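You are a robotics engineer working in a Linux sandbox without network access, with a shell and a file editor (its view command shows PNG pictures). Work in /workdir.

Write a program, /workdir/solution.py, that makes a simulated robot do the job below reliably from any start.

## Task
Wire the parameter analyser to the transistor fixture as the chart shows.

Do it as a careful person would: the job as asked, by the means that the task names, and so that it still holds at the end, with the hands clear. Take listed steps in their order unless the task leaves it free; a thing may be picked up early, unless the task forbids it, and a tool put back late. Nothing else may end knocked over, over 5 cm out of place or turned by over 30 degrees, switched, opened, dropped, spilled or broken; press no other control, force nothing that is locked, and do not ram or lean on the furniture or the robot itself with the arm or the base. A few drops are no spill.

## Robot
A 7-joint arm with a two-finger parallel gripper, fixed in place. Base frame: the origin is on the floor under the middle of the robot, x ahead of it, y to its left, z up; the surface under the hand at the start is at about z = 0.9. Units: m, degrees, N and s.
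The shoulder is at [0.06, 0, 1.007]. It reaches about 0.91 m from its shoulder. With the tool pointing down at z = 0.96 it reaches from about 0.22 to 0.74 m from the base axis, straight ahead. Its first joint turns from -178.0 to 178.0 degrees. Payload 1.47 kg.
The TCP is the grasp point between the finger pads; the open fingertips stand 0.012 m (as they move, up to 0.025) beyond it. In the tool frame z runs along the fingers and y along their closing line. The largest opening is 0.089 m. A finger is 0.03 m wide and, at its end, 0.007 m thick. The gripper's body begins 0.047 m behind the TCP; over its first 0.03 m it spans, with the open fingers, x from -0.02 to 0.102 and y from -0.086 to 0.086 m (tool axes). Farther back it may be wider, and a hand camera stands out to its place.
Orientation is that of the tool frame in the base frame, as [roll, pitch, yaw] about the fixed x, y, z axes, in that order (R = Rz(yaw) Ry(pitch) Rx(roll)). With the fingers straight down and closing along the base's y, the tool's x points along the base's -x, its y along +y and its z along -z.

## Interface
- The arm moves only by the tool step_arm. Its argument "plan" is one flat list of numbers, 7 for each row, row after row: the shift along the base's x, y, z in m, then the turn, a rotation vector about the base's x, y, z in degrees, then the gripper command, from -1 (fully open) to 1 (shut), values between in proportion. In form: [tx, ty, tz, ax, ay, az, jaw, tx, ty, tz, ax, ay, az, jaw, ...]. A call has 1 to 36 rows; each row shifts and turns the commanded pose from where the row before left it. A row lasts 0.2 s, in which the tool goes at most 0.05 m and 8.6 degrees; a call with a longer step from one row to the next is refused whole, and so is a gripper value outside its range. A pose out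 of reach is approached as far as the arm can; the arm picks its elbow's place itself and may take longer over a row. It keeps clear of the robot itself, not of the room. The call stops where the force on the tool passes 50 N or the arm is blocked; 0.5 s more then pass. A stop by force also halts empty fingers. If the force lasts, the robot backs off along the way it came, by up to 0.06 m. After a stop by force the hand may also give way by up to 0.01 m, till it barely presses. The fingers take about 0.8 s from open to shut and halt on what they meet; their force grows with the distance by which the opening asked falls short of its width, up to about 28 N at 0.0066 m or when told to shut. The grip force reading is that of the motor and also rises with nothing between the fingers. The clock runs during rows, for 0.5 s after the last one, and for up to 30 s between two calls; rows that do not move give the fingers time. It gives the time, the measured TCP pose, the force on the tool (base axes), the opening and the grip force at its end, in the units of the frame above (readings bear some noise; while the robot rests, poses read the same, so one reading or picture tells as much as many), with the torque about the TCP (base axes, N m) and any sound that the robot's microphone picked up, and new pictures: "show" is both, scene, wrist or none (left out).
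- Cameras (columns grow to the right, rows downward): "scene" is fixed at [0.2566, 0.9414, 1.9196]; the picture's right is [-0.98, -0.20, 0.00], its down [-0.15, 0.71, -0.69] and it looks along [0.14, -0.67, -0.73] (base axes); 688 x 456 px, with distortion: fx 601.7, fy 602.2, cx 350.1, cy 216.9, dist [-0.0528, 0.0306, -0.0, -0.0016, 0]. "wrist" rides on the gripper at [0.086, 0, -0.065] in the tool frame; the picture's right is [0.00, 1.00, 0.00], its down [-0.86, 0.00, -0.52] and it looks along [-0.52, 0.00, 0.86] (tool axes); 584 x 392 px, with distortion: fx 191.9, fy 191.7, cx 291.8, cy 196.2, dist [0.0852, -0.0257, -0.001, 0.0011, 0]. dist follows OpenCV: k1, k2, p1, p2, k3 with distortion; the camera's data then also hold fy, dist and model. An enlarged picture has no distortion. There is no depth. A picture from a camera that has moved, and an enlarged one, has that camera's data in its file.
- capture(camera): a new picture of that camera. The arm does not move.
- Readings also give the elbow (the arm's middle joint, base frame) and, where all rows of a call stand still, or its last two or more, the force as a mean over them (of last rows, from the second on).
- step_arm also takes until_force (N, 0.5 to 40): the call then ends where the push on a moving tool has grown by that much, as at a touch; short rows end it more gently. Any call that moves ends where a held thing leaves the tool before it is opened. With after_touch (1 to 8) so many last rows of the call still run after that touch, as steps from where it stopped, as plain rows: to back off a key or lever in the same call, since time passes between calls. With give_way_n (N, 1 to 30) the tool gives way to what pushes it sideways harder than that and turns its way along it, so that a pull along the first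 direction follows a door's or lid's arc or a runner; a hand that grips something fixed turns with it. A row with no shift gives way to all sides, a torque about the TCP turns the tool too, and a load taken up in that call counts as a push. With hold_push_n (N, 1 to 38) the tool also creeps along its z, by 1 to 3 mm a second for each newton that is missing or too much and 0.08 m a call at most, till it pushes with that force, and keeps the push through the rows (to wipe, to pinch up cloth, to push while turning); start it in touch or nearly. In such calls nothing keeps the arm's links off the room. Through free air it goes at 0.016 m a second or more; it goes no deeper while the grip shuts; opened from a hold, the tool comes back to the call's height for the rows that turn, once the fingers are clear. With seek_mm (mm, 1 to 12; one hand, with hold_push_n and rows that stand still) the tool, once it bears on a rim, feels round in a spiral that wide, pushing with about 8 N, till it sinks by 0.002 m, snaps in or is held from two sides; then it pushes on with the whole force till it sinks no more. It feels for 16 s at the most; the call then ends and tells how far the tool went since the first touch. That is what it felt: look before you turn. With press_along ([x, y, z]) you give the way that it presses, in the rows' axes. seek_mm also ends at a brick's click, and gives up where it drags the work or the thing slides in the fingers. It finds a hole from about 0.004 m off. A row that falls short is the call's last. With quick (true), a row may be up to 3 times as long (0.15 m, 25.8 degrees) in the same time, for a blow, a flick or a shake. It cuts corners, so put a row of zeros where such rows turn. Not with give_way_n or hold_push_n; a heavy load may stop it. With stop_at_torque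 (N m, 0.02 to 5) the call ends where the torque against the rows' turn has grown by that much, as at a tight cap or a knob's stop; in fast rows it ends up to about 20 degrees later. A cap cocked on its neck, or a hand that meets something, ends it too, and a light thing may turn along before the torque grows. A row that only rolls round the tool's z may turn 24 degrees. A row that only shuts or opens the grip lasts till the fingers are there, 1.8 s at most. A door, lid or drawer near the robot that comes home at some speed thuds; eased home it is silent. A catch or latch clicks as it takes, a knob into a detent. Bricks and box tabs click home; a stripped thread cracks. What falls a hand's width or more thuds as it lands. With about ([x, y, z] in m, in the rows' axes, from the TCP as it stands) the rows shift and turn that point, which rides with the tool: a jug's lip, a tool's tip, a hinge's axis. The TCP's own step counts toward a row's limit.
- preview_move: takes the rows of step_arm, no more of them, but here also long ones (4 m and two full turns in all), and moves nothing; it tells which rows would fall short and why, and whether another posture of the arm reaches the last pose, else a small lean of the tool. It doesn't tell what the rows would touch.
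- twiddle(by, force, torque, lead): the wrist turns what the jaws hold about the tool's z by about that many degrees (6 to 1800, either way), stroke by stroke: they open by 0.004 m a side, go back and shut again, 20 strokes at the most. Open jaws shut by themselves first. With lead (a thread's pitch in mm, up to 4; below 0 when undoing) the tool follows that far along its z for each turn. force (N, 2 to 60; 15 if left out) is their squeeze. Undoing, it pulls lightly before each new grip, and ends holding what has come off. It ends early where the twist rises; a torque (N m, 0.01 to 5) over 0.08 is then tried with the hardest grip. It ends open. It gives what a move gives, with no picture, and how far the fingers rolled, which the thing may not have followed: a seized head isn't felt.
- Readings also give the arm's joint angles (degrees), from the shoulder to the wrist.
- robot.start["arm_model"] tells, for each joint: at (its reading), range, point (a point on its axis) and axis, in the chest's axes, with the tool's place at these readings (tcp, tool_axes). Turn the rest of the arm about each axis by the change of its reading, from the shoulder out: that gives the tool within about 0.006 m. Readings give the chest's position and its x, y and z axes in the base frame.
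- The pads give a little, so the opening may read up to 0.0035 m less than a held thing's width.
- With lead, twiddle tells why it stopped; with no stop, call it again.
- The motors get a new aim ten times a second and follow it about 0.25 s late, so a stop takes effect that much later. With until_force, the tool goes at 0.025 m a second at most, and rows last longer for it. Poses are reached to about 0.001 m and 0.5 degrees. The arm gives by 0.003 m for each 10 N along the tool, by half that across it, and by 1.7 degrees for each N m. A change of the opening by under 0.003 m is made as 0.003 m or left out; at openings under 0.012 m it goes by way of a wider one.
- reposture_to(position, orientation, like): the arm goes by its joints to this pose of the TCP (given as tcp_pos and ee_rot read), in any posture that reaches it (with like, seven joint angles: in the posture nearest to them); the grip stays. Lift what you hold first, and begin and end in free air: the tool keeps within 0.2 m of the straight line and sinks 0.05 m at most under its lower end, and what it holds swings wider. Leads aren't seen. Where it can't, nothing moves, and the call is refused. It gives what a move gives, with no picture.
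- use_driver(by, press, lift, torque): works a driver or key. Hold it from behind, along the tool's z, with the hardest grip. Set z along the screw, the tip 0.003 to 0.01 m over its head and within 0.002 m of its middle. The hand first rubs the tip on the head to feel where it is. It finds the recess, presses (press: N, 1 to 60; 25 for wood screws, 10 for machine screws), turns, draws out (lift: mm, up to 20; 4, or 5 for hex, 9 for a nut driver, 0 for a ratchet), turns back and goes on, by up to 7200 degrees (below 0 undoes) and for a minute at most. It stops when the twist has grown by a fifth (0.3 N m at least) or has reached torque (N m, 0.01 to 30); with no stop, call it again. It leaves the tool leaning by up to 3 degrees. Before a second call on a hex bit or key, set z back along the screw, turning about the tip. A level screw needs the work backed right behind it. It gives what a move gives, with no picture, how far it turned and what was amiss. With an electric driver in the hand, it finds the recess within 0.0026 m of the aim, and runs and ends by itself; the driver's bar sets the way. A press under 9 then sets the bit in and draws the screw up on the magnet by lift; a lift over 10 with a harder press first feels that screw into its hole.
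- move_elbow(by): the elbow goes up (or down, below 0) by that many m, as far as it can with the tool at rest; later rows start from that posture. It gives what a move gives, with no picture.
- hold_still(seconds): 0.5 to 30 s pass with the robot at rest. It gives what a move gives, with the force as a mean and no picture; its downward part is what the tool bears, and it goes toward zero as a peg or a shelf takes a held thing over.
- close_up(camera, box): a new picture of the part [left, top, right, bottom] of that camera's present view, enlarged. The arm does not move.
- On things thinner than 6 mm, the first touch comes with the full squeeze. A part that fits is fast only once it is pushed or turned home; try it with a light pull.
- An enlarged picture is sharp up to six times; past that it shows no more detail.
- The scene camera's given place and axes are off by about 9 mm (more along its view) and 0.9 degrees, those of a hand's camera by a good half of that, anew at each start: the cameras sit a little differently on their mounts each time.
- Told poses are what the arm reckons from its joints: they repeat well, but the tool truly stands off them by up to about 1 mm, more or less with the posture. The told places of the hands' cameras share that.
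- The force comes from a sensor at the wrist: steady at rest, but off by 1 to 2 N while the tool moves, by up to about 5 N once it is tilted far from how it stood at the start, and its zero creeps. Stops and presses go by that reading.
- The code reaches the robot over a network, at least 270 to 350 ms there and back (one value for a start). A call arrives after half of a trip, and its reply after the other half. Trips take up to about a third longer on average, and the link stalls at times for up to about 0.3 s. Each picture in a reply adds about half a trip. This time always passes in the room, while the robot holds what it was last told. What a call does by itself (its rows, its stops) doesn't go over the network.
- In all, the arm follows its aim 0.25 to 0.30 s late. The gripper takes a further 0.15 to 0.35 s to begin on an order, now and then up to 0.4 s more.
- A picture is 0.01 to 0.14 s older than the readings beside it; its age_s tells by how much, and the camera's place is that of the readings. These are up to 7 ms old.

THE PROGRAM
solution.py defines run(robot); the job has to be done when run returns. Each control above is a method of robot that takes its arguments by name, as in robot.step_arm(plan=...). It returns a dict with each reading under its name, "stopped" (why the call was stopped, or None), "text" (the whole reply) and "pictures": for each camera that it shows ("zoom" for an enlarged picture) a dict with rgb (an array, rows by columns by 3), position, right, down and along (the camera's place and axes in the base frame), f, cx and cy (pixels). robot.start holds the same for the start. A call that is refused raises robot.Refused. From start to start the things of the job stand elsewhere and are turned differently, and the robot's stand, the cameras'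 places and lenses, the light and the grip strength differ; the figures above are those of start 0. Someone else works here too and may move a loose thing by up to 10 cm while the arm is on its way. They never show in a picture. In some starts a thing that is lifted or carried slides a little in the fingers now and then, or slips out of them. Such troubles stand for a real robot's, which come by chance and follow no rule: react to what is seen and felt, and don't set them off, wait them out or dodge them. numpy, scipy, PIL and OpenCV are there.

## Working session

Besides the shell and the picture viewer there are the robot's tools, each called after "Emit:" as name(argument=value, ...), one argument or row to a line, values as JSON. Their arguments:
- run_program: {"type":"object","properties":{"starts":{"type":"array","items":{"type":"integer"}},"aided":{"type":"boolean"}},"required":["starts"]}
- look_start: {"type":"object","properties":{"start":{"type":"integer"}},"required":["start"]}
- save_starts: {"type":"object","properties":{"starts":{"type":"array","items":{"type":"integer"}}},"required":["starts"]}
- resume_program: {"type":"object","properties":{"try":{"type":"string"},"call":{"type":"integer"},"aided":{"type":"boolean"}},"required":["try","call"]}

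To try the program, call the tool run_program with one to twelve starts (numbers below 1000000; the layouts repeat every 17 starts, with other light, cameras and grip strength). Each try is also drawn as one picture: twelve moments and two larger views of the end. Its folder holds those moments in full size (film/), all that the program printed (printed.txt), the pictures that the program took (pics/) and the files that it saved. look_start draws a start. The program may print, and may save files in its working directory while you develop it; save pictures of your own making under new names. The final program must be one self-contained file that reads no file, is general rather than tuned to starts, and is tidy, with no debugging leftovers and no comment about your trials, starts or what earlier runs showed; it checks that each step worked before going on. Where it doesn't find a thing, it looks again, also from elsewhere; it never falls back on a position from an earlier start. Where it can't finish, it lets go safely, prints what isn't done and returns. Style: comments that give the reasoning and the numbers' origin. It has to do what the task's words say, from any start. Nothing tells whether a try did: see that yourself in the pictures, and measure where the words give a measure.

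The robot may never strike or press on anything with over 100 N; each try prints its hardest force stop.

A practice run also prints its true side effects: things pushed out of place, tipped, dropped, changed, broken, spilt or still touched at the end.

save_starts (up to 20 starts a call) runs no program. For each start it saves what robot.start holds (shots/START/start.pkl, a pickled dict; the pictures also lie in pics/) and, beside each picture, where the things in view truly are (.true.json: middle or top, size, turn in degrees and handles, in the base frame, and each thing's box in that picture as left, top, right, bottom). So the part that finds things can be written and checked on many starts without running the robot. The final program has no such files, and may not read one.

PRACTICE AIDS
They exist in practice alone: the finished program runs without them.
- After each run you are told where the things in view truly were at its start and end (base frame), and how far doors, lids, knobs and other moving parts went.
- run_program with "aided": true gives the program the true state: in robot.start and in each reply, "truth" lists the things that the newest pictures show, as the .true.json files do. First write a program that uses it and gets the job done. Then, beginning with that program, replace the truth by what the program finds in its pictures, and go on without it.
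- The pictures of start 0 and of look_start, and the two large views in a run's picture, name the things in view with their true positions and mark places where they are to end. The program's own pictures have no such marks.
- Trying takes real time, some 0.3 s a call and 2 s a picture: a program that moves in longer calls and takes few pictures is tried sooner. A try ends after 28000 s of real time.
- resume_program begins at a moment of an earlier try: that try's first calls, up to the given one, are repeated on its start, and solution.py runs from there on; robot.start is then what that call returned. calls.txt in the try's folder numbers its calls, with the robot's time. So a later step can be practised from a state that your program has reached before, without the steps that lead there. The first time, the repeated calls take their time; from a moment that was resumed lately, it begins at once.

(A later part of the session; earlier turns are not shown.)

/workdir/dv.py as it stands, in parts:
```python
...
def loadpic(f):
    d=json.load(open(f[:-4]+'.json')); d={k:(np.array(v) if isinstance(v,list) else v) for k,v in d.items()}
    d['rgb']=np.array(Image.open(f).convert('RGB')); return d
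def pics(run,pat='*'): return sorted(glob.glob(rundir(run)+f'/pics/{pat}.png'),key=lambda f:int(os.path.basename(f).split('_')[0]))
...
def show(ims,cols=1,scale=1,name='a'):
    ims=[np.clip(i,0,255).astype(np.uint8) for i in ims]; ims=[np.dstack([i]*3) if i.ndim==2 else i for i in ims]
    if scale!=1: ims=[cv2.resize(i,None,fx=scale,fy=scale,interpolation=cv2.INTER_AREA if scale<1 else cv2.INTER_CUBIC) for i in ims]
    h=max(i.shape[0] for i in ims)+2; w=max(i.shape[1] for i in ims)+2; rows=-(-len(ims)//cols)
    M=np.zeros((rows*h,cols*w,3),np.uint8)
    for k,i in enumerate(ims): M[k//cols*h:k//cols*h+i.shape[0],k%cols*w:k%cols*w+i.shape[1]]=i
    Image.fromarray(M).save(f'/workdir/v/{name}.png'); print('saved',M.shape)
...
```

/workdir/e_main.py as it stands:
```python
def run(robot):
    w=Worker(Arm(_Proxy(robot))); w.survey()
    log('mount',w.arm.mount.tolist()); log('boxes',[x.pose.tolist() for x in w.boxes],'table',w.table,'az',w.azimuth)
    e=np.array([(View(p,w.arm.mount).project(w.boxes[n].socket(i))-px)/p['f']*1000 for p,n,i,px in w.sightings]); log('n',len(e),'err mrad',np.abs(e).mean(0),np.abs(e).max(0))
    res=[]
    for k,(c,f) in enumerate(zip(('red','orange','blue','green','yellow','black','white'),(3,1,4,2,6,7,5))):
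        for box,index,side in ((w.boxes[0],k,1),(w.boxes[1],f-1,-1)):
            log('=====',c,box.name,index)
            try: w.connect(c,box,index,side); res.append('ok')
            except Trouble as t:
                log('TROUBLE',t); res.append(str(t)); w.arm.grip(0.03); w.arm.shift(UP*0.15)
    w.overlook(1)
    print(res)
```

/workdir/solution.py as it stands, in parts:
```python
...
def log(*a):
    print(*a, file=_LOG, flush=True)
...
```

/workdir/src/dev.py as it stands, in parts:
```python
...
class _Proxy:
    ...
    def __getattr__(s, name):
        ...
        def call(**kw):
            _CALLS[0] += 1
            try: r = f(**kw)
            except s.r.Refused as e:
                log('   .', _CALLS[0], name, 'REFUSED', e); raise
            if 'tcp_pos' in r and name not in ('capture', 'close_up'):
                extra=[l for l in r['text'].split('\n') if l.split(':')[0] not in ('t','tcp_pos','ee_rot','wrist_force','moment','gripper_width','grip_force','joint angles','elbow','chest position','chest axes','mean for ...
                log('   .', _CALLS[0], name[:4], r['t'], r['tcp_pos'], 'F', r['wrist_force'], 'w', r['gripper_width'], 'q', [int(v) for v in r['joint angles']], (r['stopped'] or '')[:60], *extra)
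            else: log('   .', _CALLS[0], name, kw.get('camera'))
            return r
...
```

```bash
cd /workdir; grep -v '^   \.' runs/013_start1/log.txt | cut -c1-330 | head -60
```

```text
mount [-7.41928570663472e-05, -0.003373958327757994, 0.003011082794657051, -0.0011854696846120313, 0.0006201480061678749, 0.002911359628714979]
boxes [[0.6244943349836679, 0.1309587340114754, 0.9703292199729865, -0.047522260918894936, -0.00023795324939770697], [0.6245114216010479, -0.209048930633056, 0.955415390553112, -0.042010628206279294, -8.771734432139102e-05]] table 0.8998292199729865 az 0.1469109673253493
n 48 err mrad [0.4493 0.3891] [1.1676 1.8882]
===== red analyser 0
rough [(array([0.334 , 0.2472, 0.9063]), np.float64(91.6), 0.95), (array([ 0.3335, -0.4212,  0.9063]), np.float64(-91.4), 0.88)]
strain 0.3349251371972102 [  -2.69     -5.8579  -21.9428   77.9364   29.4155  118.6858 -104.0944]
close [(array([0.334 , 0.2452, 0.9088]), np.float64(90.1), 0.96), (array([0.3366, 0.2018, 0.9088]), np.float64(-82.4), 0.5)]
grasp skew 0 gap 0.1774 clutter 0.0
touch 1.3 xy err [0.1977 2.0818 0.3274]
tip in hand [11.4481 -0.3268 48.9077] width 0.0128
hover score 0.0 seen-socket [0. 0. 0.] tip-aim [ 0.9321 -0.8969 12.0695]
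poke 0 snap -2.5:0.4(0.1,-0.2) 0.4:0.0(0.1,0.1) 1.1:2.4(1.1,0.6) 4.1:2.4(1.8,0.8) 5.8:3.4(2.6,0.4) 7.5:4.7(1.8,0.1) 8.3:6.6(1.1,-0.9) 9.1:8.0(1.0,-1.2) 11.1:9.2(0.5,-1.5) 13.5:9.1(0.9,-1.4)
===== red fixture 2
rough [(array([ 0.3628, -0.2259,  0.9063]), np.float64(-115.9), 0.88)]
strain 0.05 [ 32.0081  10.7507 -12.3164  56.3666 -26.4176 133.0511 120.5209]
close [(array([ 0.3641, -0.2246,  0.9088]), np.float64(-114.4), 0.95), (array([ 0.3805, -0.1836,  0.9088]), np.float64(71.6), 0.48)]
grasp skew 0 gap 0.0741 clutter 49.75000000000594
tip in hand [10.8219 -0.0609 52.2798] width 0.0131
hover score 0.0 seen-socket [0. 0. 0.] tip-aim [ 1.1011  1.2214 10.5972]
poke 0 snap -2.9:-0.1(-0.3,0.0) -0.3:-0.3(0.3,0.1) 0.7:1.7(0.9,0.2) 3.2:3.0(2.6,0.1) 4.9:3.2(2.8,0.8) 7.3:4.5(2.1,1.3) 8.1:6.7(1.0,1.9) 9.4:9.6(-0.8,2.9) 11.5:9.7(-1.0,2.6) 13.7:11.0(-1.1,3.7)
===== orange analyser 1
rough [(array([0.5354, 0.3674, 0.9063]), np.float64(91.6), 0.9), (array([ 0.5499, -0.2992,  0.9063]), np.float64(-86.9), 0.77)]
strain 0.0 [  -2.69     -5.8579  -21.9428   77.9364   29.4155  118.6858 -104.0944]
close [(array([0.536 , 0.3659, 0.9088]), np.float64(91.6), 0.97), (array([0.5392, 0.3225, 0.9088]), np.float64(-82.4), 0.51)]
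grasp skew -30 gap 0.0062 clutter 15.000000000001185
tip in hand [ 9.746   1.2925 51.8152] width 0.0131
hover score 0.0 seen-socket [0. 0. 0.] tip-aim [ 0.2457  1.538  11.1907]
poke 0 snap -2.7:0.1(0.1,-0.3) -2.3:2.8(-0.7,-0.9) -2.2:5.3(-0.8,-1.5) -2.2:7.6(-1.1,-2.2) 2.9:3.8(1.2,-0.5) 2.9:6.9(0.8,-0.8) 5.4:7.4(-0.6,-1.1) 5.9:9.9(-1.6,-1.7) 6.3:12.3(-2.5,-2.2) 7.0:14.6(-3.1,-3.0) 7.4:17.3(-3.4,-3.5) 8.0:19.2(-4.0,-4.2) 9.4:20.4(-3.2,-5.0) 11.8:19.5(-2.8,-4.2)
===== orange fixture 0
rough [(array([ 0.5492, -0.2894,  0.9063]), np.float64(-88.4), 0.89), (array([0.5507, 0.0254, 0.9063]), np.float64(88.6), 0.55)]
strain 0.05 [ 28.559   -7.1338  -0.3654  79.8375 -31.7438 118.3584 103.9093]
close [(array([ 0.5497, -0.2871,  0.9088]), np.float64(-88.4), 0.97), (array([ 0.5503, -0.2433,  0.9088]), np.float64(85.6), 0.5)]
TROUBLE no room for the hand at the plug
===== blue analyser 2
rough [(array([0.2983, 0.3351, 0.9063]), np.float64(88.6), 0.94), (array([ 0.2739, -0.3309,  0.9063]), np.float64(-91.4), 0.85)]
strain 0.42933932569455685 [ 26.8885 -11.4817 -44.8013  80.9811  24.072  114.003  -96.7478]
close [(array([0.2978, 0.3332, 0.9088]), np.float64(88.6), 0.96), (array([0.2938, 0.2905, 0.9088]), np.float64(-98.9), 0.48)]
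grasp skew 0 gap 0.2151 clutter 0.0
touch 1.0 xy err [0.1862 1.5604 0.0198]
tip in hand [11.4668  1.2612 48.5765] width 0.0128
hover score 0.0 seen-socket [0. 0. 0.] tip-aim [-0.0586  0.8585 11.8571]
poke 0 snap -2.8:0.1(-0.2,0.2) 0.1:-0.1(-0.2,0.2) 1.3:0.9(0.9,0.2) 2.5:2.7(2.4,0.0) 3.7:5.0(1.5,-0.6) 6.1:4.7(2.1,-0.6) 7.1:7.2(0.7,-1.3) 7.6:8.5(-0.0,-2.0) 8.1:11.1(-0.8,-2.6) 8.9:13.5(-1.3,-3.5) 9.3:15.7(-2.2,-4.2) 12.5:15.1(-1.7,-3.9)
===== blue fixture 3
rough [(array([ 0.306 , -0.2918,  0.9063]), np.float64(-126.9), 0.87)]
strain 0.05 [ 30.5751  19.5528 -18.5847  43.6936 -21.7618 139.6459 124.6065]
close [(array([ 0.3084, -0.2888,  0.9088]), np.float64(-126.9), 0.96), (array([ 0.3318, -0.2537,  0.9088]), np.float64(59.1), 0.48)]
grasp skew 0 gap 0.0896 clutter 0.0
touch 1.2 xy err [0.3151 0.3343 0.1952]
tip in hand [13.2483 -0.9716 49.5269] width 0.0131
hover score 0.0 seen-socket [0. 0. 0.] tip-aim [-0.1939  0.6334 10.6827]
poke 0 snap -2.2:0.1(0.0,0.0) -0.3:0.2(-0.1,0.3) 1.8:1.9(1.8,0.1) 3.3:3.9(2.9,0.4) 5.0:4.7(2.5,0.9) 6.9:5.0(2.4,1.6) 7.8:8.0(1.4,2.2) 8.9:11.5(0.1,3.3) 9.5:13.5(-1.0,3.8) 12.8:13.1(-1.2,3.7)
===== green analyser 3
rough [(array([0.3954, 0.3871, 0.9063]), np.float64(85.6), 0.83)]
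strain 0.1757735608401636 [ -1.5716 -10.0467 -21.9947  82.6141  28.3714 114.5286 -98.366 ]
close [(array([0.3948, 0.3857, 0.9088]), np.float64(85.6), 0.94), (array([0.3886, 0.3435, 0.9088]), np.float64(-103.4), 0.46)]
grasp skew 0 gap 0.1255 clutter 1.2500000000000655
touch 1.2 xy err [-0.7719  1.6731  0.1915]
tip in hand [11.4942  1.1634 48.7837] width 0.0131
hover score 0.0 seen-socket [0. 0. 0.] tip-aim [ 0.0271  0.1187 11.9811]
poke 0 snap -2.5:0.2(-0.1,-0.0) -0.5:0.3(-0.1,0.3) 1.7:1.1(0.2,0.2) 3.1:2.7(-0.0,0.4) 3.9:4.4(-0.9,-0.5) 6.9:4.2(-0.4,-0.4) 7.3:6.4(-1.5,-1.2) 8.1:8.4(-2.1,-1.7) 8.9:10.5(-3.0,-2.3) 11.0:11.1(-3.4,-2.7) 13.1:11.0(-3.1,-3.0)
```

```bash
cd /workdir
ls -l --time-style=full-iso solution.py runs/013_start1/film.png runs/013_start6/film.png | cut -c24-; grep -v '^   \.' runs/013_start6/log.txt | grep -v 'strain\|^rough' | sed 's/np.float64//g; s/array//g' | cut -c1-260 | sed -n '4,24p;52,66p'; python3 -c "
from dv import *
ims=[]
for s in (1,6):
    fs=sorted(glob.glob(f'runs/013_start{s}/pics/*.png'),key=lambda f:int(os.path.basename(f).split('_')[0])); print(len(fs)); ims+=[loadpic(fs[-1])['rgb']]
    f=sorted(glob.glob(f'runs/013_start{s}/film/*.png')); print(f[-3:]); ims+=[np.array(Image.open(f[-1]).convert('RGB'))]
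show(ims,2)"
```

```text
t 1582858 1970-01-01 00:00:00.000000000 +0000 runs/013_start1/film.png
t 1548949 1970-01-01 00:00:00.000000000 +0000 runs/013_start6/film.png
t   46183 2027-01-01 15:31:32.543946367 +0000 solution.py
===== red analyser 0
close [(([-0.0034,  0.5621,  0.9093]), (136.4), 0.96), (([0.0292, 0.5335, 0.9093]), (-37.6), 0.5)]
grasp skew 0 gap 0.1646 clutter 1.7499999999995919
touch 1.0 xy err [ 0.7964  0.2908 -0.0103]
tip in hand [13.1431 -1.0424 50.4412] width 0.0131
hover score 0.0 seen-socket [0. 0. 0.] tip-aim [-0.3405 -1.5504 10.9006]
poke 0 snap -2.9:0.1(-0.1,0.0) 0.6:0.1(-0.1,-0.0) 1.6:1.5(0.6,0.1) 2.5:3.7(0.3,-0.3) 3.4:5.7(-0.3,-1.1) 3.8:7.4(-1.0,-1.9) 7.5:6.2(-0.5,-1.4) 7.5:8.4(-1.4,-2.2) 7.8:11.2(-2.0,-2.9) 7.9:13.2(-2.3,-3.2) 8.4:15.1(-2.8,-3.8) 8.8:17.4(-3.2,-4.2) 13.6:15.5(-2.6,-3.7
===== red fixture 2
close [(([0.4297, 0.1523, 0.9093]), (-68.1), 0.96), (([0.4122, 0.1917, 0.9093]), (116.4), 0.51)]
grasp skew 0 gap 0.0741 clutter 115.25000000001549
TROUBLE the fingers closed to 0.0
===== orange analyser 1
close [(([0.1582, 0.5669, 0.9093]), (143.4), 0.96), (([0.1941, 0.5418, 0.9093]), (-32.1), 0.51)]
grasp skew 0 gap 0.0367 clutter 8.999999999999217
tip in hand [ 9.8934 -0.9369 51.3265] width 0.0131
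hover score 0.0 seen-socket [0. 0. 0.] tip-aim [-0.133   0.7291 12.569 ]
poke 0  -2.1:0.1(-0.0,0.1) 0.1:0.2(-0.1,0.2) 1.6:0.8(-0.1,-0.3) 3.1:3.1(-0.2,-0.6) 3.8:4.9(-0.7,-1.0) 4.6:6.4(-0.8,-1.3) 8.1:5.8(-0.7,-1.2) 8.1:8.2(-1.5,-2.0) 8.2:9.9(-2.0,-2.6) 8.7:11.9(-2.7,-3.1) 9.2:13.9(-3.4,-3.9) 9.9:16.0(-4.4,-4.4) 11.3:17.0(-4.9,-4.5) 1
TROUBLE the plug did not snap in
===== orange fixture 0
close [(([0.5447, 0.1775, 0.9093]), (-43.6), 0.96), (([0.5159, 0.2082, 0.9093]), (130.4), 0.5)]
grasp skew 0 gap 0.0376 clutter 0.0
touch 1.1 xy err [-0.1249 -0.6326  0.1031]
tip in hand [12.1685 -0.2389 49.7378] width 0.0128
hover score 0.0 seen-socket [0. 0. 0.] tip-aim [-0.7932  0.966  11.3677]
poke 0 snap -2.8:0.0(-0.1,0.0) 0.2:0.0(-0.4,0.1) 1.6:1.8(2.2,0.2) 3.4:3.5(2.0,1.5) 4.2:5.2(0.8,2.1) 7.6:4.4(1.1,1.9) 7.9:6.8(0.1,2.4) 8.6:9.1(-0.8,3.1) 9.3:11.0(-1.3,3.4) 9.7:13.6(-2.4,4.0) 9.9:15.8(-3.2,4.5) 14.1:12.8(-0.7,3.0)
===== yellow analyser 4
close [(([0.1689, 0.654 , 0.9093]), (133.4), 0.93), (([0.198 , 0.6206, 0.9093]), (-52.6), 0.52)]
grasp skew -30 gap 0.0081 clutter 20.999999999995037
tip in hand [10.2349 -0.2698 52.1669] width 0.0131
hover score 0.0 seen-socket [0. 0. 0.] tip-aim [ 0.2239  0.1935 13.002 ]
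poke 0 snap -2.4:0.2(0.1,-0.0) -1.5:1.8(-0.1,-0.4) -0.1:4.1(-0.1,-0.6) 1.2:4.1(0.5,-0.9) 3.6:5.0(-0.7,-1.2) 3.9:7.5(-1.5,-1.9) 4.7:9.7(-1.8,-2.3) 5.4:11.6(-2.1,-2.3) 5.8:13.5(-2.6,-2.6) 9.9:11.5(-0.8,-0.9)
===== yellow fixture 5
close [(([0.6227, 0.1926, 0.9093]), (-46.6), 0.97), (([0.5937, 0.2251, 0.9093]), (128.9), 0.52)]
grasp skew 40 gap 0.0074 clutter 9.999999999999407
TROUBLE the fingers closed to 0.0
===== black analyser 5
114
['runs/013_start1/film/09_459s.png', 'runs/013_start1/film/10_632s.png', 'runs/013_start1/film/11_704s.png']
102
['runs/013_start6/film/09_423s.png', 'runs/013_start6/film/10_586s.png', 'runs/013_start6/film/11_680s.png']
saved (804, 1284, 3)
```

View /workdir/v/a.png

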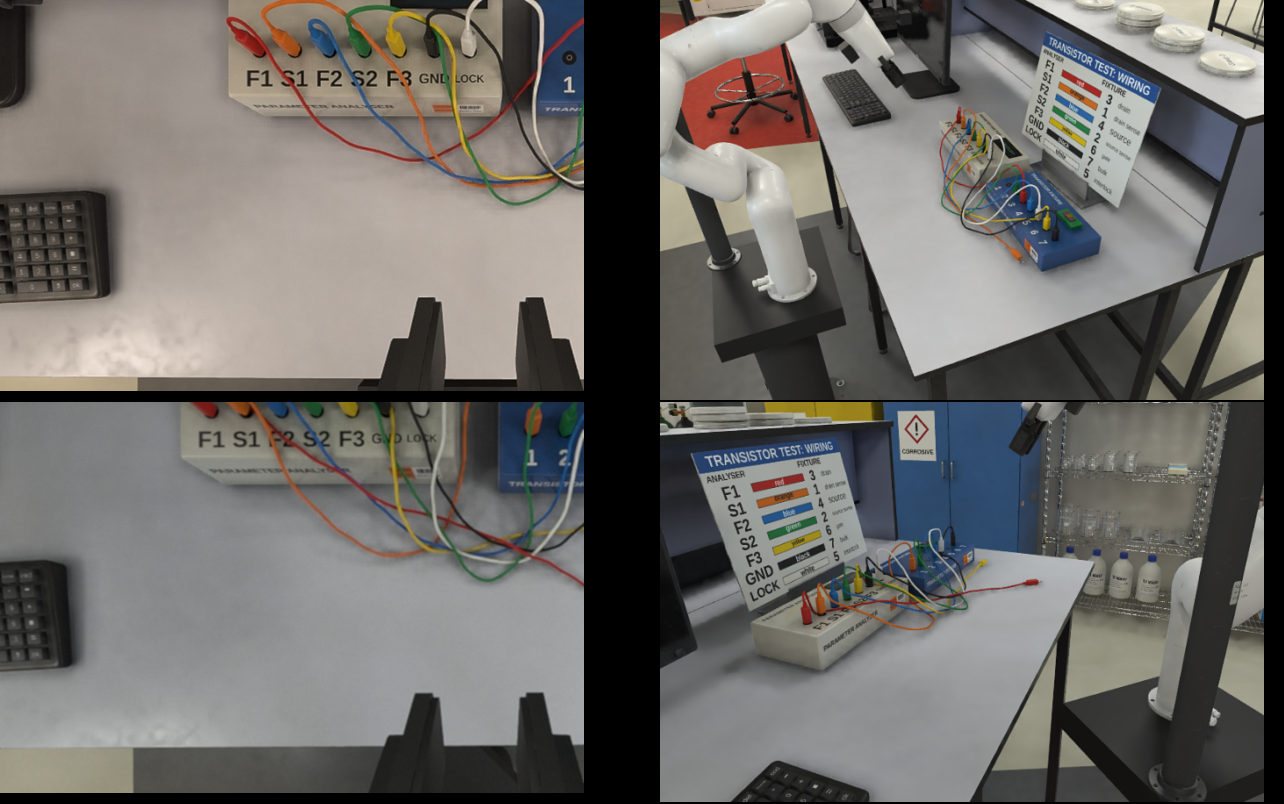

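```bash
cd /workdir; sed 's/np.float64//g; s/array//g' runs/013_start6/log.txt > /tmp/l6; awk '/===== red fixture/,/TROUBLE/' /tmp/l6 | cut -c1-200 | tail -7;  awk '/===== yellow fixture/,/TROUBLE/' /tmp/l6 | cut -c1-200 | tail -6; awk '/===== orange analyser/,/TROUBLE/' /tmp/l6 | grep poke | cut -c250-; awk '/===== orange analyser/,/TROUBLE/' /tmp/l6 | grep -v step | cut -c1-60; grep -h poke runs/013_start*/log.txt | awk '{print $2,$3,$(NF-1),$NF}' | sed 's/([^)]*)//g' | tr '\n' ';'; head -5 runs/013_start6/calls.txt | cut -c1-150; ls runs/013_start6/pics | grep png | head -40 | tr '\n' ' '
```

```text
   . 56 close_up wrist
close [(([0.4297, 0.1523, 0.9093]), (-68.1), 0.96), (([0.4122, 0.1917, 0.9093]), (116.4), 0.51)]
grasp skew 0 gap 0.0741 clutter 115.25000000001549
   . 57 step 97.6 [0.422, 0.1696, 0.9577] F [0.0, 0.2, 0.0] w 0.0209 q [41, 2, 7, 123, -43, 84, 133] 
   . 58 step 99.5 [0.4223, 0.1696, 0.9412] F [-0.2, 0.0, 0.5] w 0.0209 q [41, 4, 7, 124, -43, 82, 135] stopped in row 1: the force on the tool changed by as much a
   . 59 step 101.1 [0.4222, 0.1696, 0.941] F [0.0, -0.1, 0.1] w 0.0 q [41, 4, 7, 124, -44, 82, 136] 
TROUBLE the fingers closed to 0.0
close [(([0.6227, 0.1926, 0.9093]), (-46.6), 0.97), (([0.5937, 0.2251, 0.9093]), (128.9), 0.52)]
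grasp skew 40 gap 0.0074 clutter 9.999999999999407
   . 284 step 458.6 [0.604, 0.1953, 0.9579] F [0.2, 0.0, 0.0] w 0.038 q [21, 4, 0, 126, -83, 21, 102] 
   . 285 step 460.6 [0.6042, 0.1956, 0.9402] F [0.2, 0.3, 0.3] w 0.038 q [21, 6, 0, 126, -88, 21, 107] stopped in row 1: the force on the tool changed by as much a
   . 286 step 462.3 [0.604, 0.1951, 0.9402] F [0.7, 0.3, 1.2] w 0.0 q [21, 6, 0, 126, -89, 21, 108] 
TROUBLE the fingers closed to 0.0
4.9,-4.5) 11.6:19.2(-5.6,-5.2) 11.6:22.5(-6.7,-6.4) 11.8:24.5(-7.3,-6.9) 12.2:26.3(-7.9,-7.4) 12.3:28.2(-8.3,-7.8) 16.7:27.5(-3.8,-5.9) 16.8:30.4(-4.6,-7.0) 16.8:32.9(-5.0,-7.7) 16.7:36.0(-5.7,-8.8)
===== orange analyser 1
   . 62 repo 108.0 [0.2693, 0.2684, 1.2596] F [0.1, -0.1, -0
   . 63 capture wrist
   . 64 close_up wrist
rough [(([0.1571, 0.5675, 0.9068]), (141.9), 0.88), (([0.627
strain 0.0 [  42.2048   -2.3746  -16.4462   74.5183   31.149
   . 65 repo 113.0 [0.3291, 0.2712, 1.2594] F [0.0, 0.0, 0.0
   . 67 close_up wrist
close [(([0.1582, 0.5669, 0.9093]), (143.4), 0.96), (([0.194
grasp skew 0 gap 0.0367 clutter 8.999999999999217
tip in hand [ 9.8934 -0.9369 51.3265] width 0.0131
   . 73 close_up wrist
hover score 0.0 seen-socket [0. 0. 0.] tip-aim [-0.133   0.7
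poke 0  -2.1:0.1(-0.0,0.1) 0.1:0.2(-0.1,0.2) 1.6:0.8(-0.1,-0
   . 98 close_up wrist
   . 99 close_up wrist
TROUBLE the plug did not snap in
0 snap 11.1:9.2 13.5:9.1;0 snap 11.5:9.7 13.7:11.0;0 snap 9.4:20.4 11.8:19.5;0 snap 9.3:15.7 12.5:15.1;0 snap 9.5:13.5 12.8:13.1;0 snap 11.0:11.1 13.1:11.0;0 snap 8.9:18.8 12.9:15.7;0 snap 9.4:19.3 13.5:18.2;0 -4.6:2.4 -4.7:8.5 -4.6:11.5;0.003 snap 6.4:18.5 8.7:18.3;0 snap 13.0:15.4 14.4:16.8;0 -3.4:0.0 -2.7:9.4 -2.6:11.9;0.003 snap 7.6:30.2 15.3:24.7;0 snap 9.8:18.3 13.4:17.3;0 snap 11.8:21.5 14.2:22.0;0 snap 8.8:17.4 13.6:15.5;0 -2.1:0.1 16.8:32.9 16.7:36.0;0 snap 12.5:12.3 13.4:12.8;0 snap 9.6:14.4 13.7:12.5;0 snap 10.3:11.7 14.1:9.9;0 snap 9.8:10.4 12.2:10.8;0 snap 9.9:15.8 14.1:12.8;0 snap 5.8:13.5 9.9:11.5;0 snap 12.8:32.2 16.7:31.8;0 snap 12.4:8.9 14.8:9.5;0 snap 9.4:12.1 13.3:10.6;0 snap 11.9:33.7 16.2:32.7;1 1.7 s step_arm
2 4.9 s reposture_to
3 5.2 s capture
4 7.8 s reposture_to
5 8.2 s capture
000_scene.png 000_wrist.png 003_wrist.png 006_wrist.png 009_zoom.png 011_zoom.png 014_zoom.png 018_zoom.png 020_zoom.png 023_zoom.png 026_wrist.png 028_zoom.png 032_zoom.png 034_wrist.png 037_wrist.png 041_zoom.png 060_zoom.png 065_wrist.png 066_zoom.png 070_zoom.png 074_wrist.png 079_wrist.png 080_zoom.png 085_zoom.png 088_wrist.png 092_zoom.png 120_zoom.png 121_zoom.png 128_wrist.png 129_zoom.png 133_zoom.png 135_wrist.png 138_wrist.png 141_zoom.png 158_zoom.png 163_wrist.png 164_zoom.png 167_zoom.png 169_wrist.png 172_wrist.png 
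```

```bash
cd /workdir; cat >> dv.py <<'EOF'
def rd(run,s): return f'/workdir/runs/{run:03d}_start{s}'
def allpics(run,s): return sorted(glob.glob(rd(run,s)+'/pics/*.png'),key=lambda f:(int(os.path.basename(f).split('_')[0]),f))
def index(run,s):
    "per-plug sections of log.txt: (title, lines, picture files)"
    fs=[f for f in allpics(run,s) if not os.path.basename(f).startswith('000')]
    calls=[l.split() for l in open(rd(run,s)+'/calls.txt')]; T={int(c[0]):float(c[1]) for c in calls if c and c[0].isdigit()}
    secs=[['survey',[],[]]]; k=0
    for l in open(rd(run,s)+'/log.txt'):
        if l.startswith('====='): secs.append([l.strip()[6:],[],[]])
        secs[-1][1].append(l.rstrip().replace('np.float64','').replace('array',''))
        if l.startswith('   .') and (' capture ' in l or ' close_up ' in l or l.rstrip().endswith('[pic]')) and k<len(fs): secs[-1][2].append(fs[k]); k+=1
    return secs
def getmount(run,s):
    t=open(rd(run,s)+'/log.txt').read(); return np.array(ast.literal_eval(re.search(r'mount (\[.*\])',t).group(1)))
EOF
sed -i "s/(r\['stopped'\] or '')\[:60\], \*extra)/(r['stopped'] or '')[:60], *extra, '[pic]' if r.get('pictures') else '')/" src/dev.py
ls runs/013_start6/pics | grep png | sed -n '68,80p' | tr '\n' ' '; python3 -c "
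from dv import *
fs=allpics(13,6)
k=[i for i,f in enumerate(fs) if abs(loadpic(f)['position']-[0.6227,0.1926,1.12]).max()<0.012]; print(k)
show([loadpic(f)['rgb'] for f in (fs[19],fs[20],fs[k[0]],fs[k[0]+1],fs[25],fs[26])],3,0.9)"
```

```text
315_zoom.png 320_wrist.png 321_zoom.png 324_zoom.png 327_wrist.png 331_wrist.png 332_zoom.png 336_zoom.png 338_wrist.png 340_wrist.png 343_zoom.png 367_zoom.png 372_wrist.png [70]
saved (710, 1584, 3)
```

View /workdir/v/a.png

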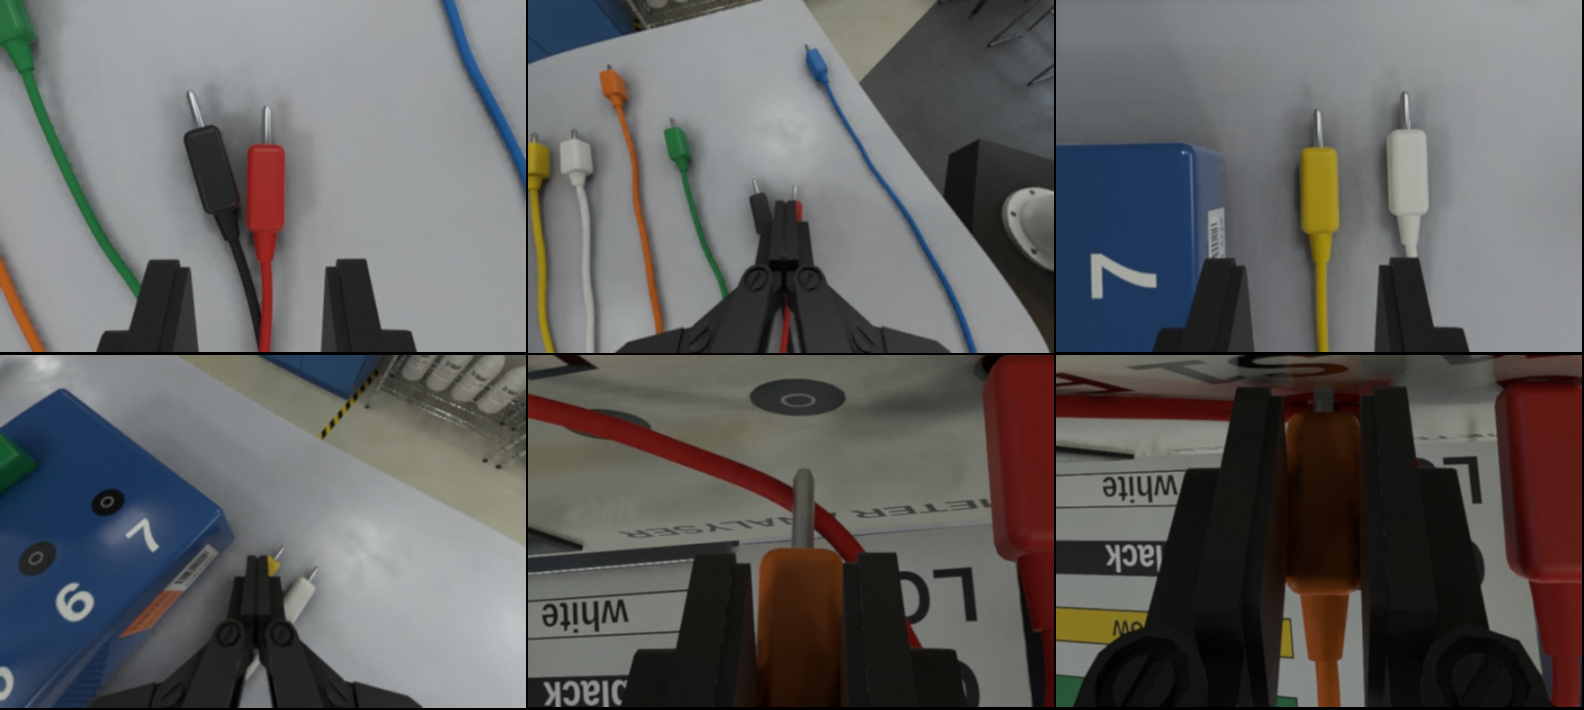

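```bash
cd /workdir
cat exp3.py | cut -c1-220; cut -c1-110 runs/008_start10/printed.txt | tail -32; python3 -c "
from dv import *
show([loadpic(f)['rgb'] for f in pics(8,'*zoom')[-6:]],3,0.8)"
```

```text
def run(robot):
    A=Arm(robot); A.jaw=1
    A.say=lambda tag='': print(tag,A.r['tcp_pos'],A.r['wrist_force'],A.r['gripper_width'],(A.r['stopped'] or '')[:30],A.r.get('heard','')) if tag else None
    Z=np.array([0,0,1.])
    tip=np.array([0.0133,0,0.0503]); S=np.array([0.6245,0.2448,0.970])
    R=lean(180,-40); A.true()
    G=S-R@tip
    A.go(G+Z*0.004,R); A.true()
    for dx,dy in ((1,0),(2,0),(3,0),(4,0),(-1,0),(-2,0),(-3,0),(-4,0),(0,1),(0,2),(0,3),(0,-1),(0,-2),(0,-3),(6,0)):
        o=np.array([dx,dy,0])*1e-3
        A.go(G+o+Z*0.004); 
        A.go(G+o-Z*0.006,v=0.002); p,Rr=toolpose(A.snap()); print(dx,dy,'tip',np.round((p+Rr@tip-S)*1000,1),A.r['wrist_force'],A.r['stopped'])
        A.go(G+o+Z*0.004)
    A.zoom_at(S,50,'wrist')
    A.go(G+Z*0.004)
    A.go(G-Z*0.014,v=0.003,tag='14')
    for k in range(8):
        A.go(A.p-Z*0.002,R,tag=f'depth {(G-A.p)[2]*1000+2:.1f}'); p,Rr=toolpose(A.snap()); print('   tip',np.round((p+Rr@tip-S)*1000,1))
        if abs(A.r['wrist_force'][2])>25: break
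    A.zoom_at(S,50,'wrist')
    for k in range(14):
        A.go(A.p+Z*0.002,R,tag=f'depth {(G-A.p)[2]*1000-2:.1f}'); p,Rr=toolpose(A.snap()); print('   tip',np.round((p+Rr@tip-S)*1000,1))
    A.zoom_at(S,50,'wrist')
 [0.4496, 0.0004, 1.2498] [0.5, -0.3, -0.2] 0.0888   [0.2, -33.8, 0.0, 112.0, -0.3, 71.7, 0.2]
 [0.6547, -0.3993, 1.0511] [0.6, 0.2, -0.2] 0.03   [-21.5, 36.2, -9.5, 61.6, -19.3, 64.5, 57.3]
   cmd-true [-0.99  1.69 -1.64] [-0.27  0.03 -0.01]
 [0.6534, -0.3971, 0.9294] [1.1, 0.4, 1.1] 0.03   [-19.9, 38.0, -11.6, 78.6, -22.4, 46.7, 65.2]
 [0.6528, -0.3975, 0.9293] [-0.4, 0.1, 3.3] 0.0132   [-19.9, 38.0, -11.6, 78.6, -22.5, 46.8, 65.2]
 [0.6533, -0.3967, 0.9328] [0.9, 0.0, -0.3] 0.0132   [-19.9, 37.8, -11.6, 78.3, -22.4, 47.2, 65.0]
 [0.6164, -0.3934, 0.9328] [4.4, 4.7, -1.7] 0.0132   [-19.8, 30.5, -12.7, 90.1, -23.9, 42.3, 65.6]
 [0.5803, -0.3884, 0.9323] [8.4, 8.5, -2.5] 0.0132   [-19.8, 24.0, -13.9, 100.2, -25.8, 38.1, 66.1]
 [0.5425, -0.3863, 0.9318] [10.5, 11.8, -3.1] 0.0132   [-20.2, 18.0, -15.3, 109.0, -27.7, 34.7, 66.1]
 [0.5043, -0.3843, 0.9324] [12.9, 14.5, -4.2] 0.0132   [-20.8, 12.1, -16.8, 117.1, -30.0, 31.7, 65.7]
 [0.4676, -0.3818, 0.9323] [15.6, 19.3, -3.7] 0.0132   [-21.7, 6.5, -18.4, 124.2, -32.3, 29.2, 64.8]
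 [0.4419, -0.3748, 0.9316] [5.5, 6.7, -1.5] 0.0132 stopped in row 1: the force on  [-22.0, 2.0, -19.6, 129.8, 
 [0.4422, -0.3737, 0.9313] [4.5, 4.9, -1.3] 0.0132 stopped in row 1: the force on  [-22.0, 1.9, -19.6, 129.9, 
 [0.4419, -0.3734, 0.931] [4.1, 4.3, -1.3] 0.0132 stopped in row 1: the force on  [-22.0, 1.9, -19.6, 129.9, -
 [0.4424, -0.3735, 0.9315] [4.1, 4.0, -1.2] 0.0132 stopped in row 1: the force on  [-21.9, 2.0, -19.6, 129.7, 
 [0.4422, -0.3735, 0.9312] [4.3, 4.3, -0.9] 0.0132 stopped in row 1: the force on  [-21.9, 2.0, -19.6, 129.7, 
 [0.4424, -0.3737, 0.9314] [3.7, 4.4, -1.3] 0.0132 stopped in row 1: the force on  [-21.9, 2.0, -19.6, 129.7, 
 [0.4421, -0.374, 0.9307] [3.4, 4.4, -1.1] 0.0132 stopped in row 1: the force on  [-22.0, 1.9, -19.8, 130.1, -
saved (728, 1656, 3)
```

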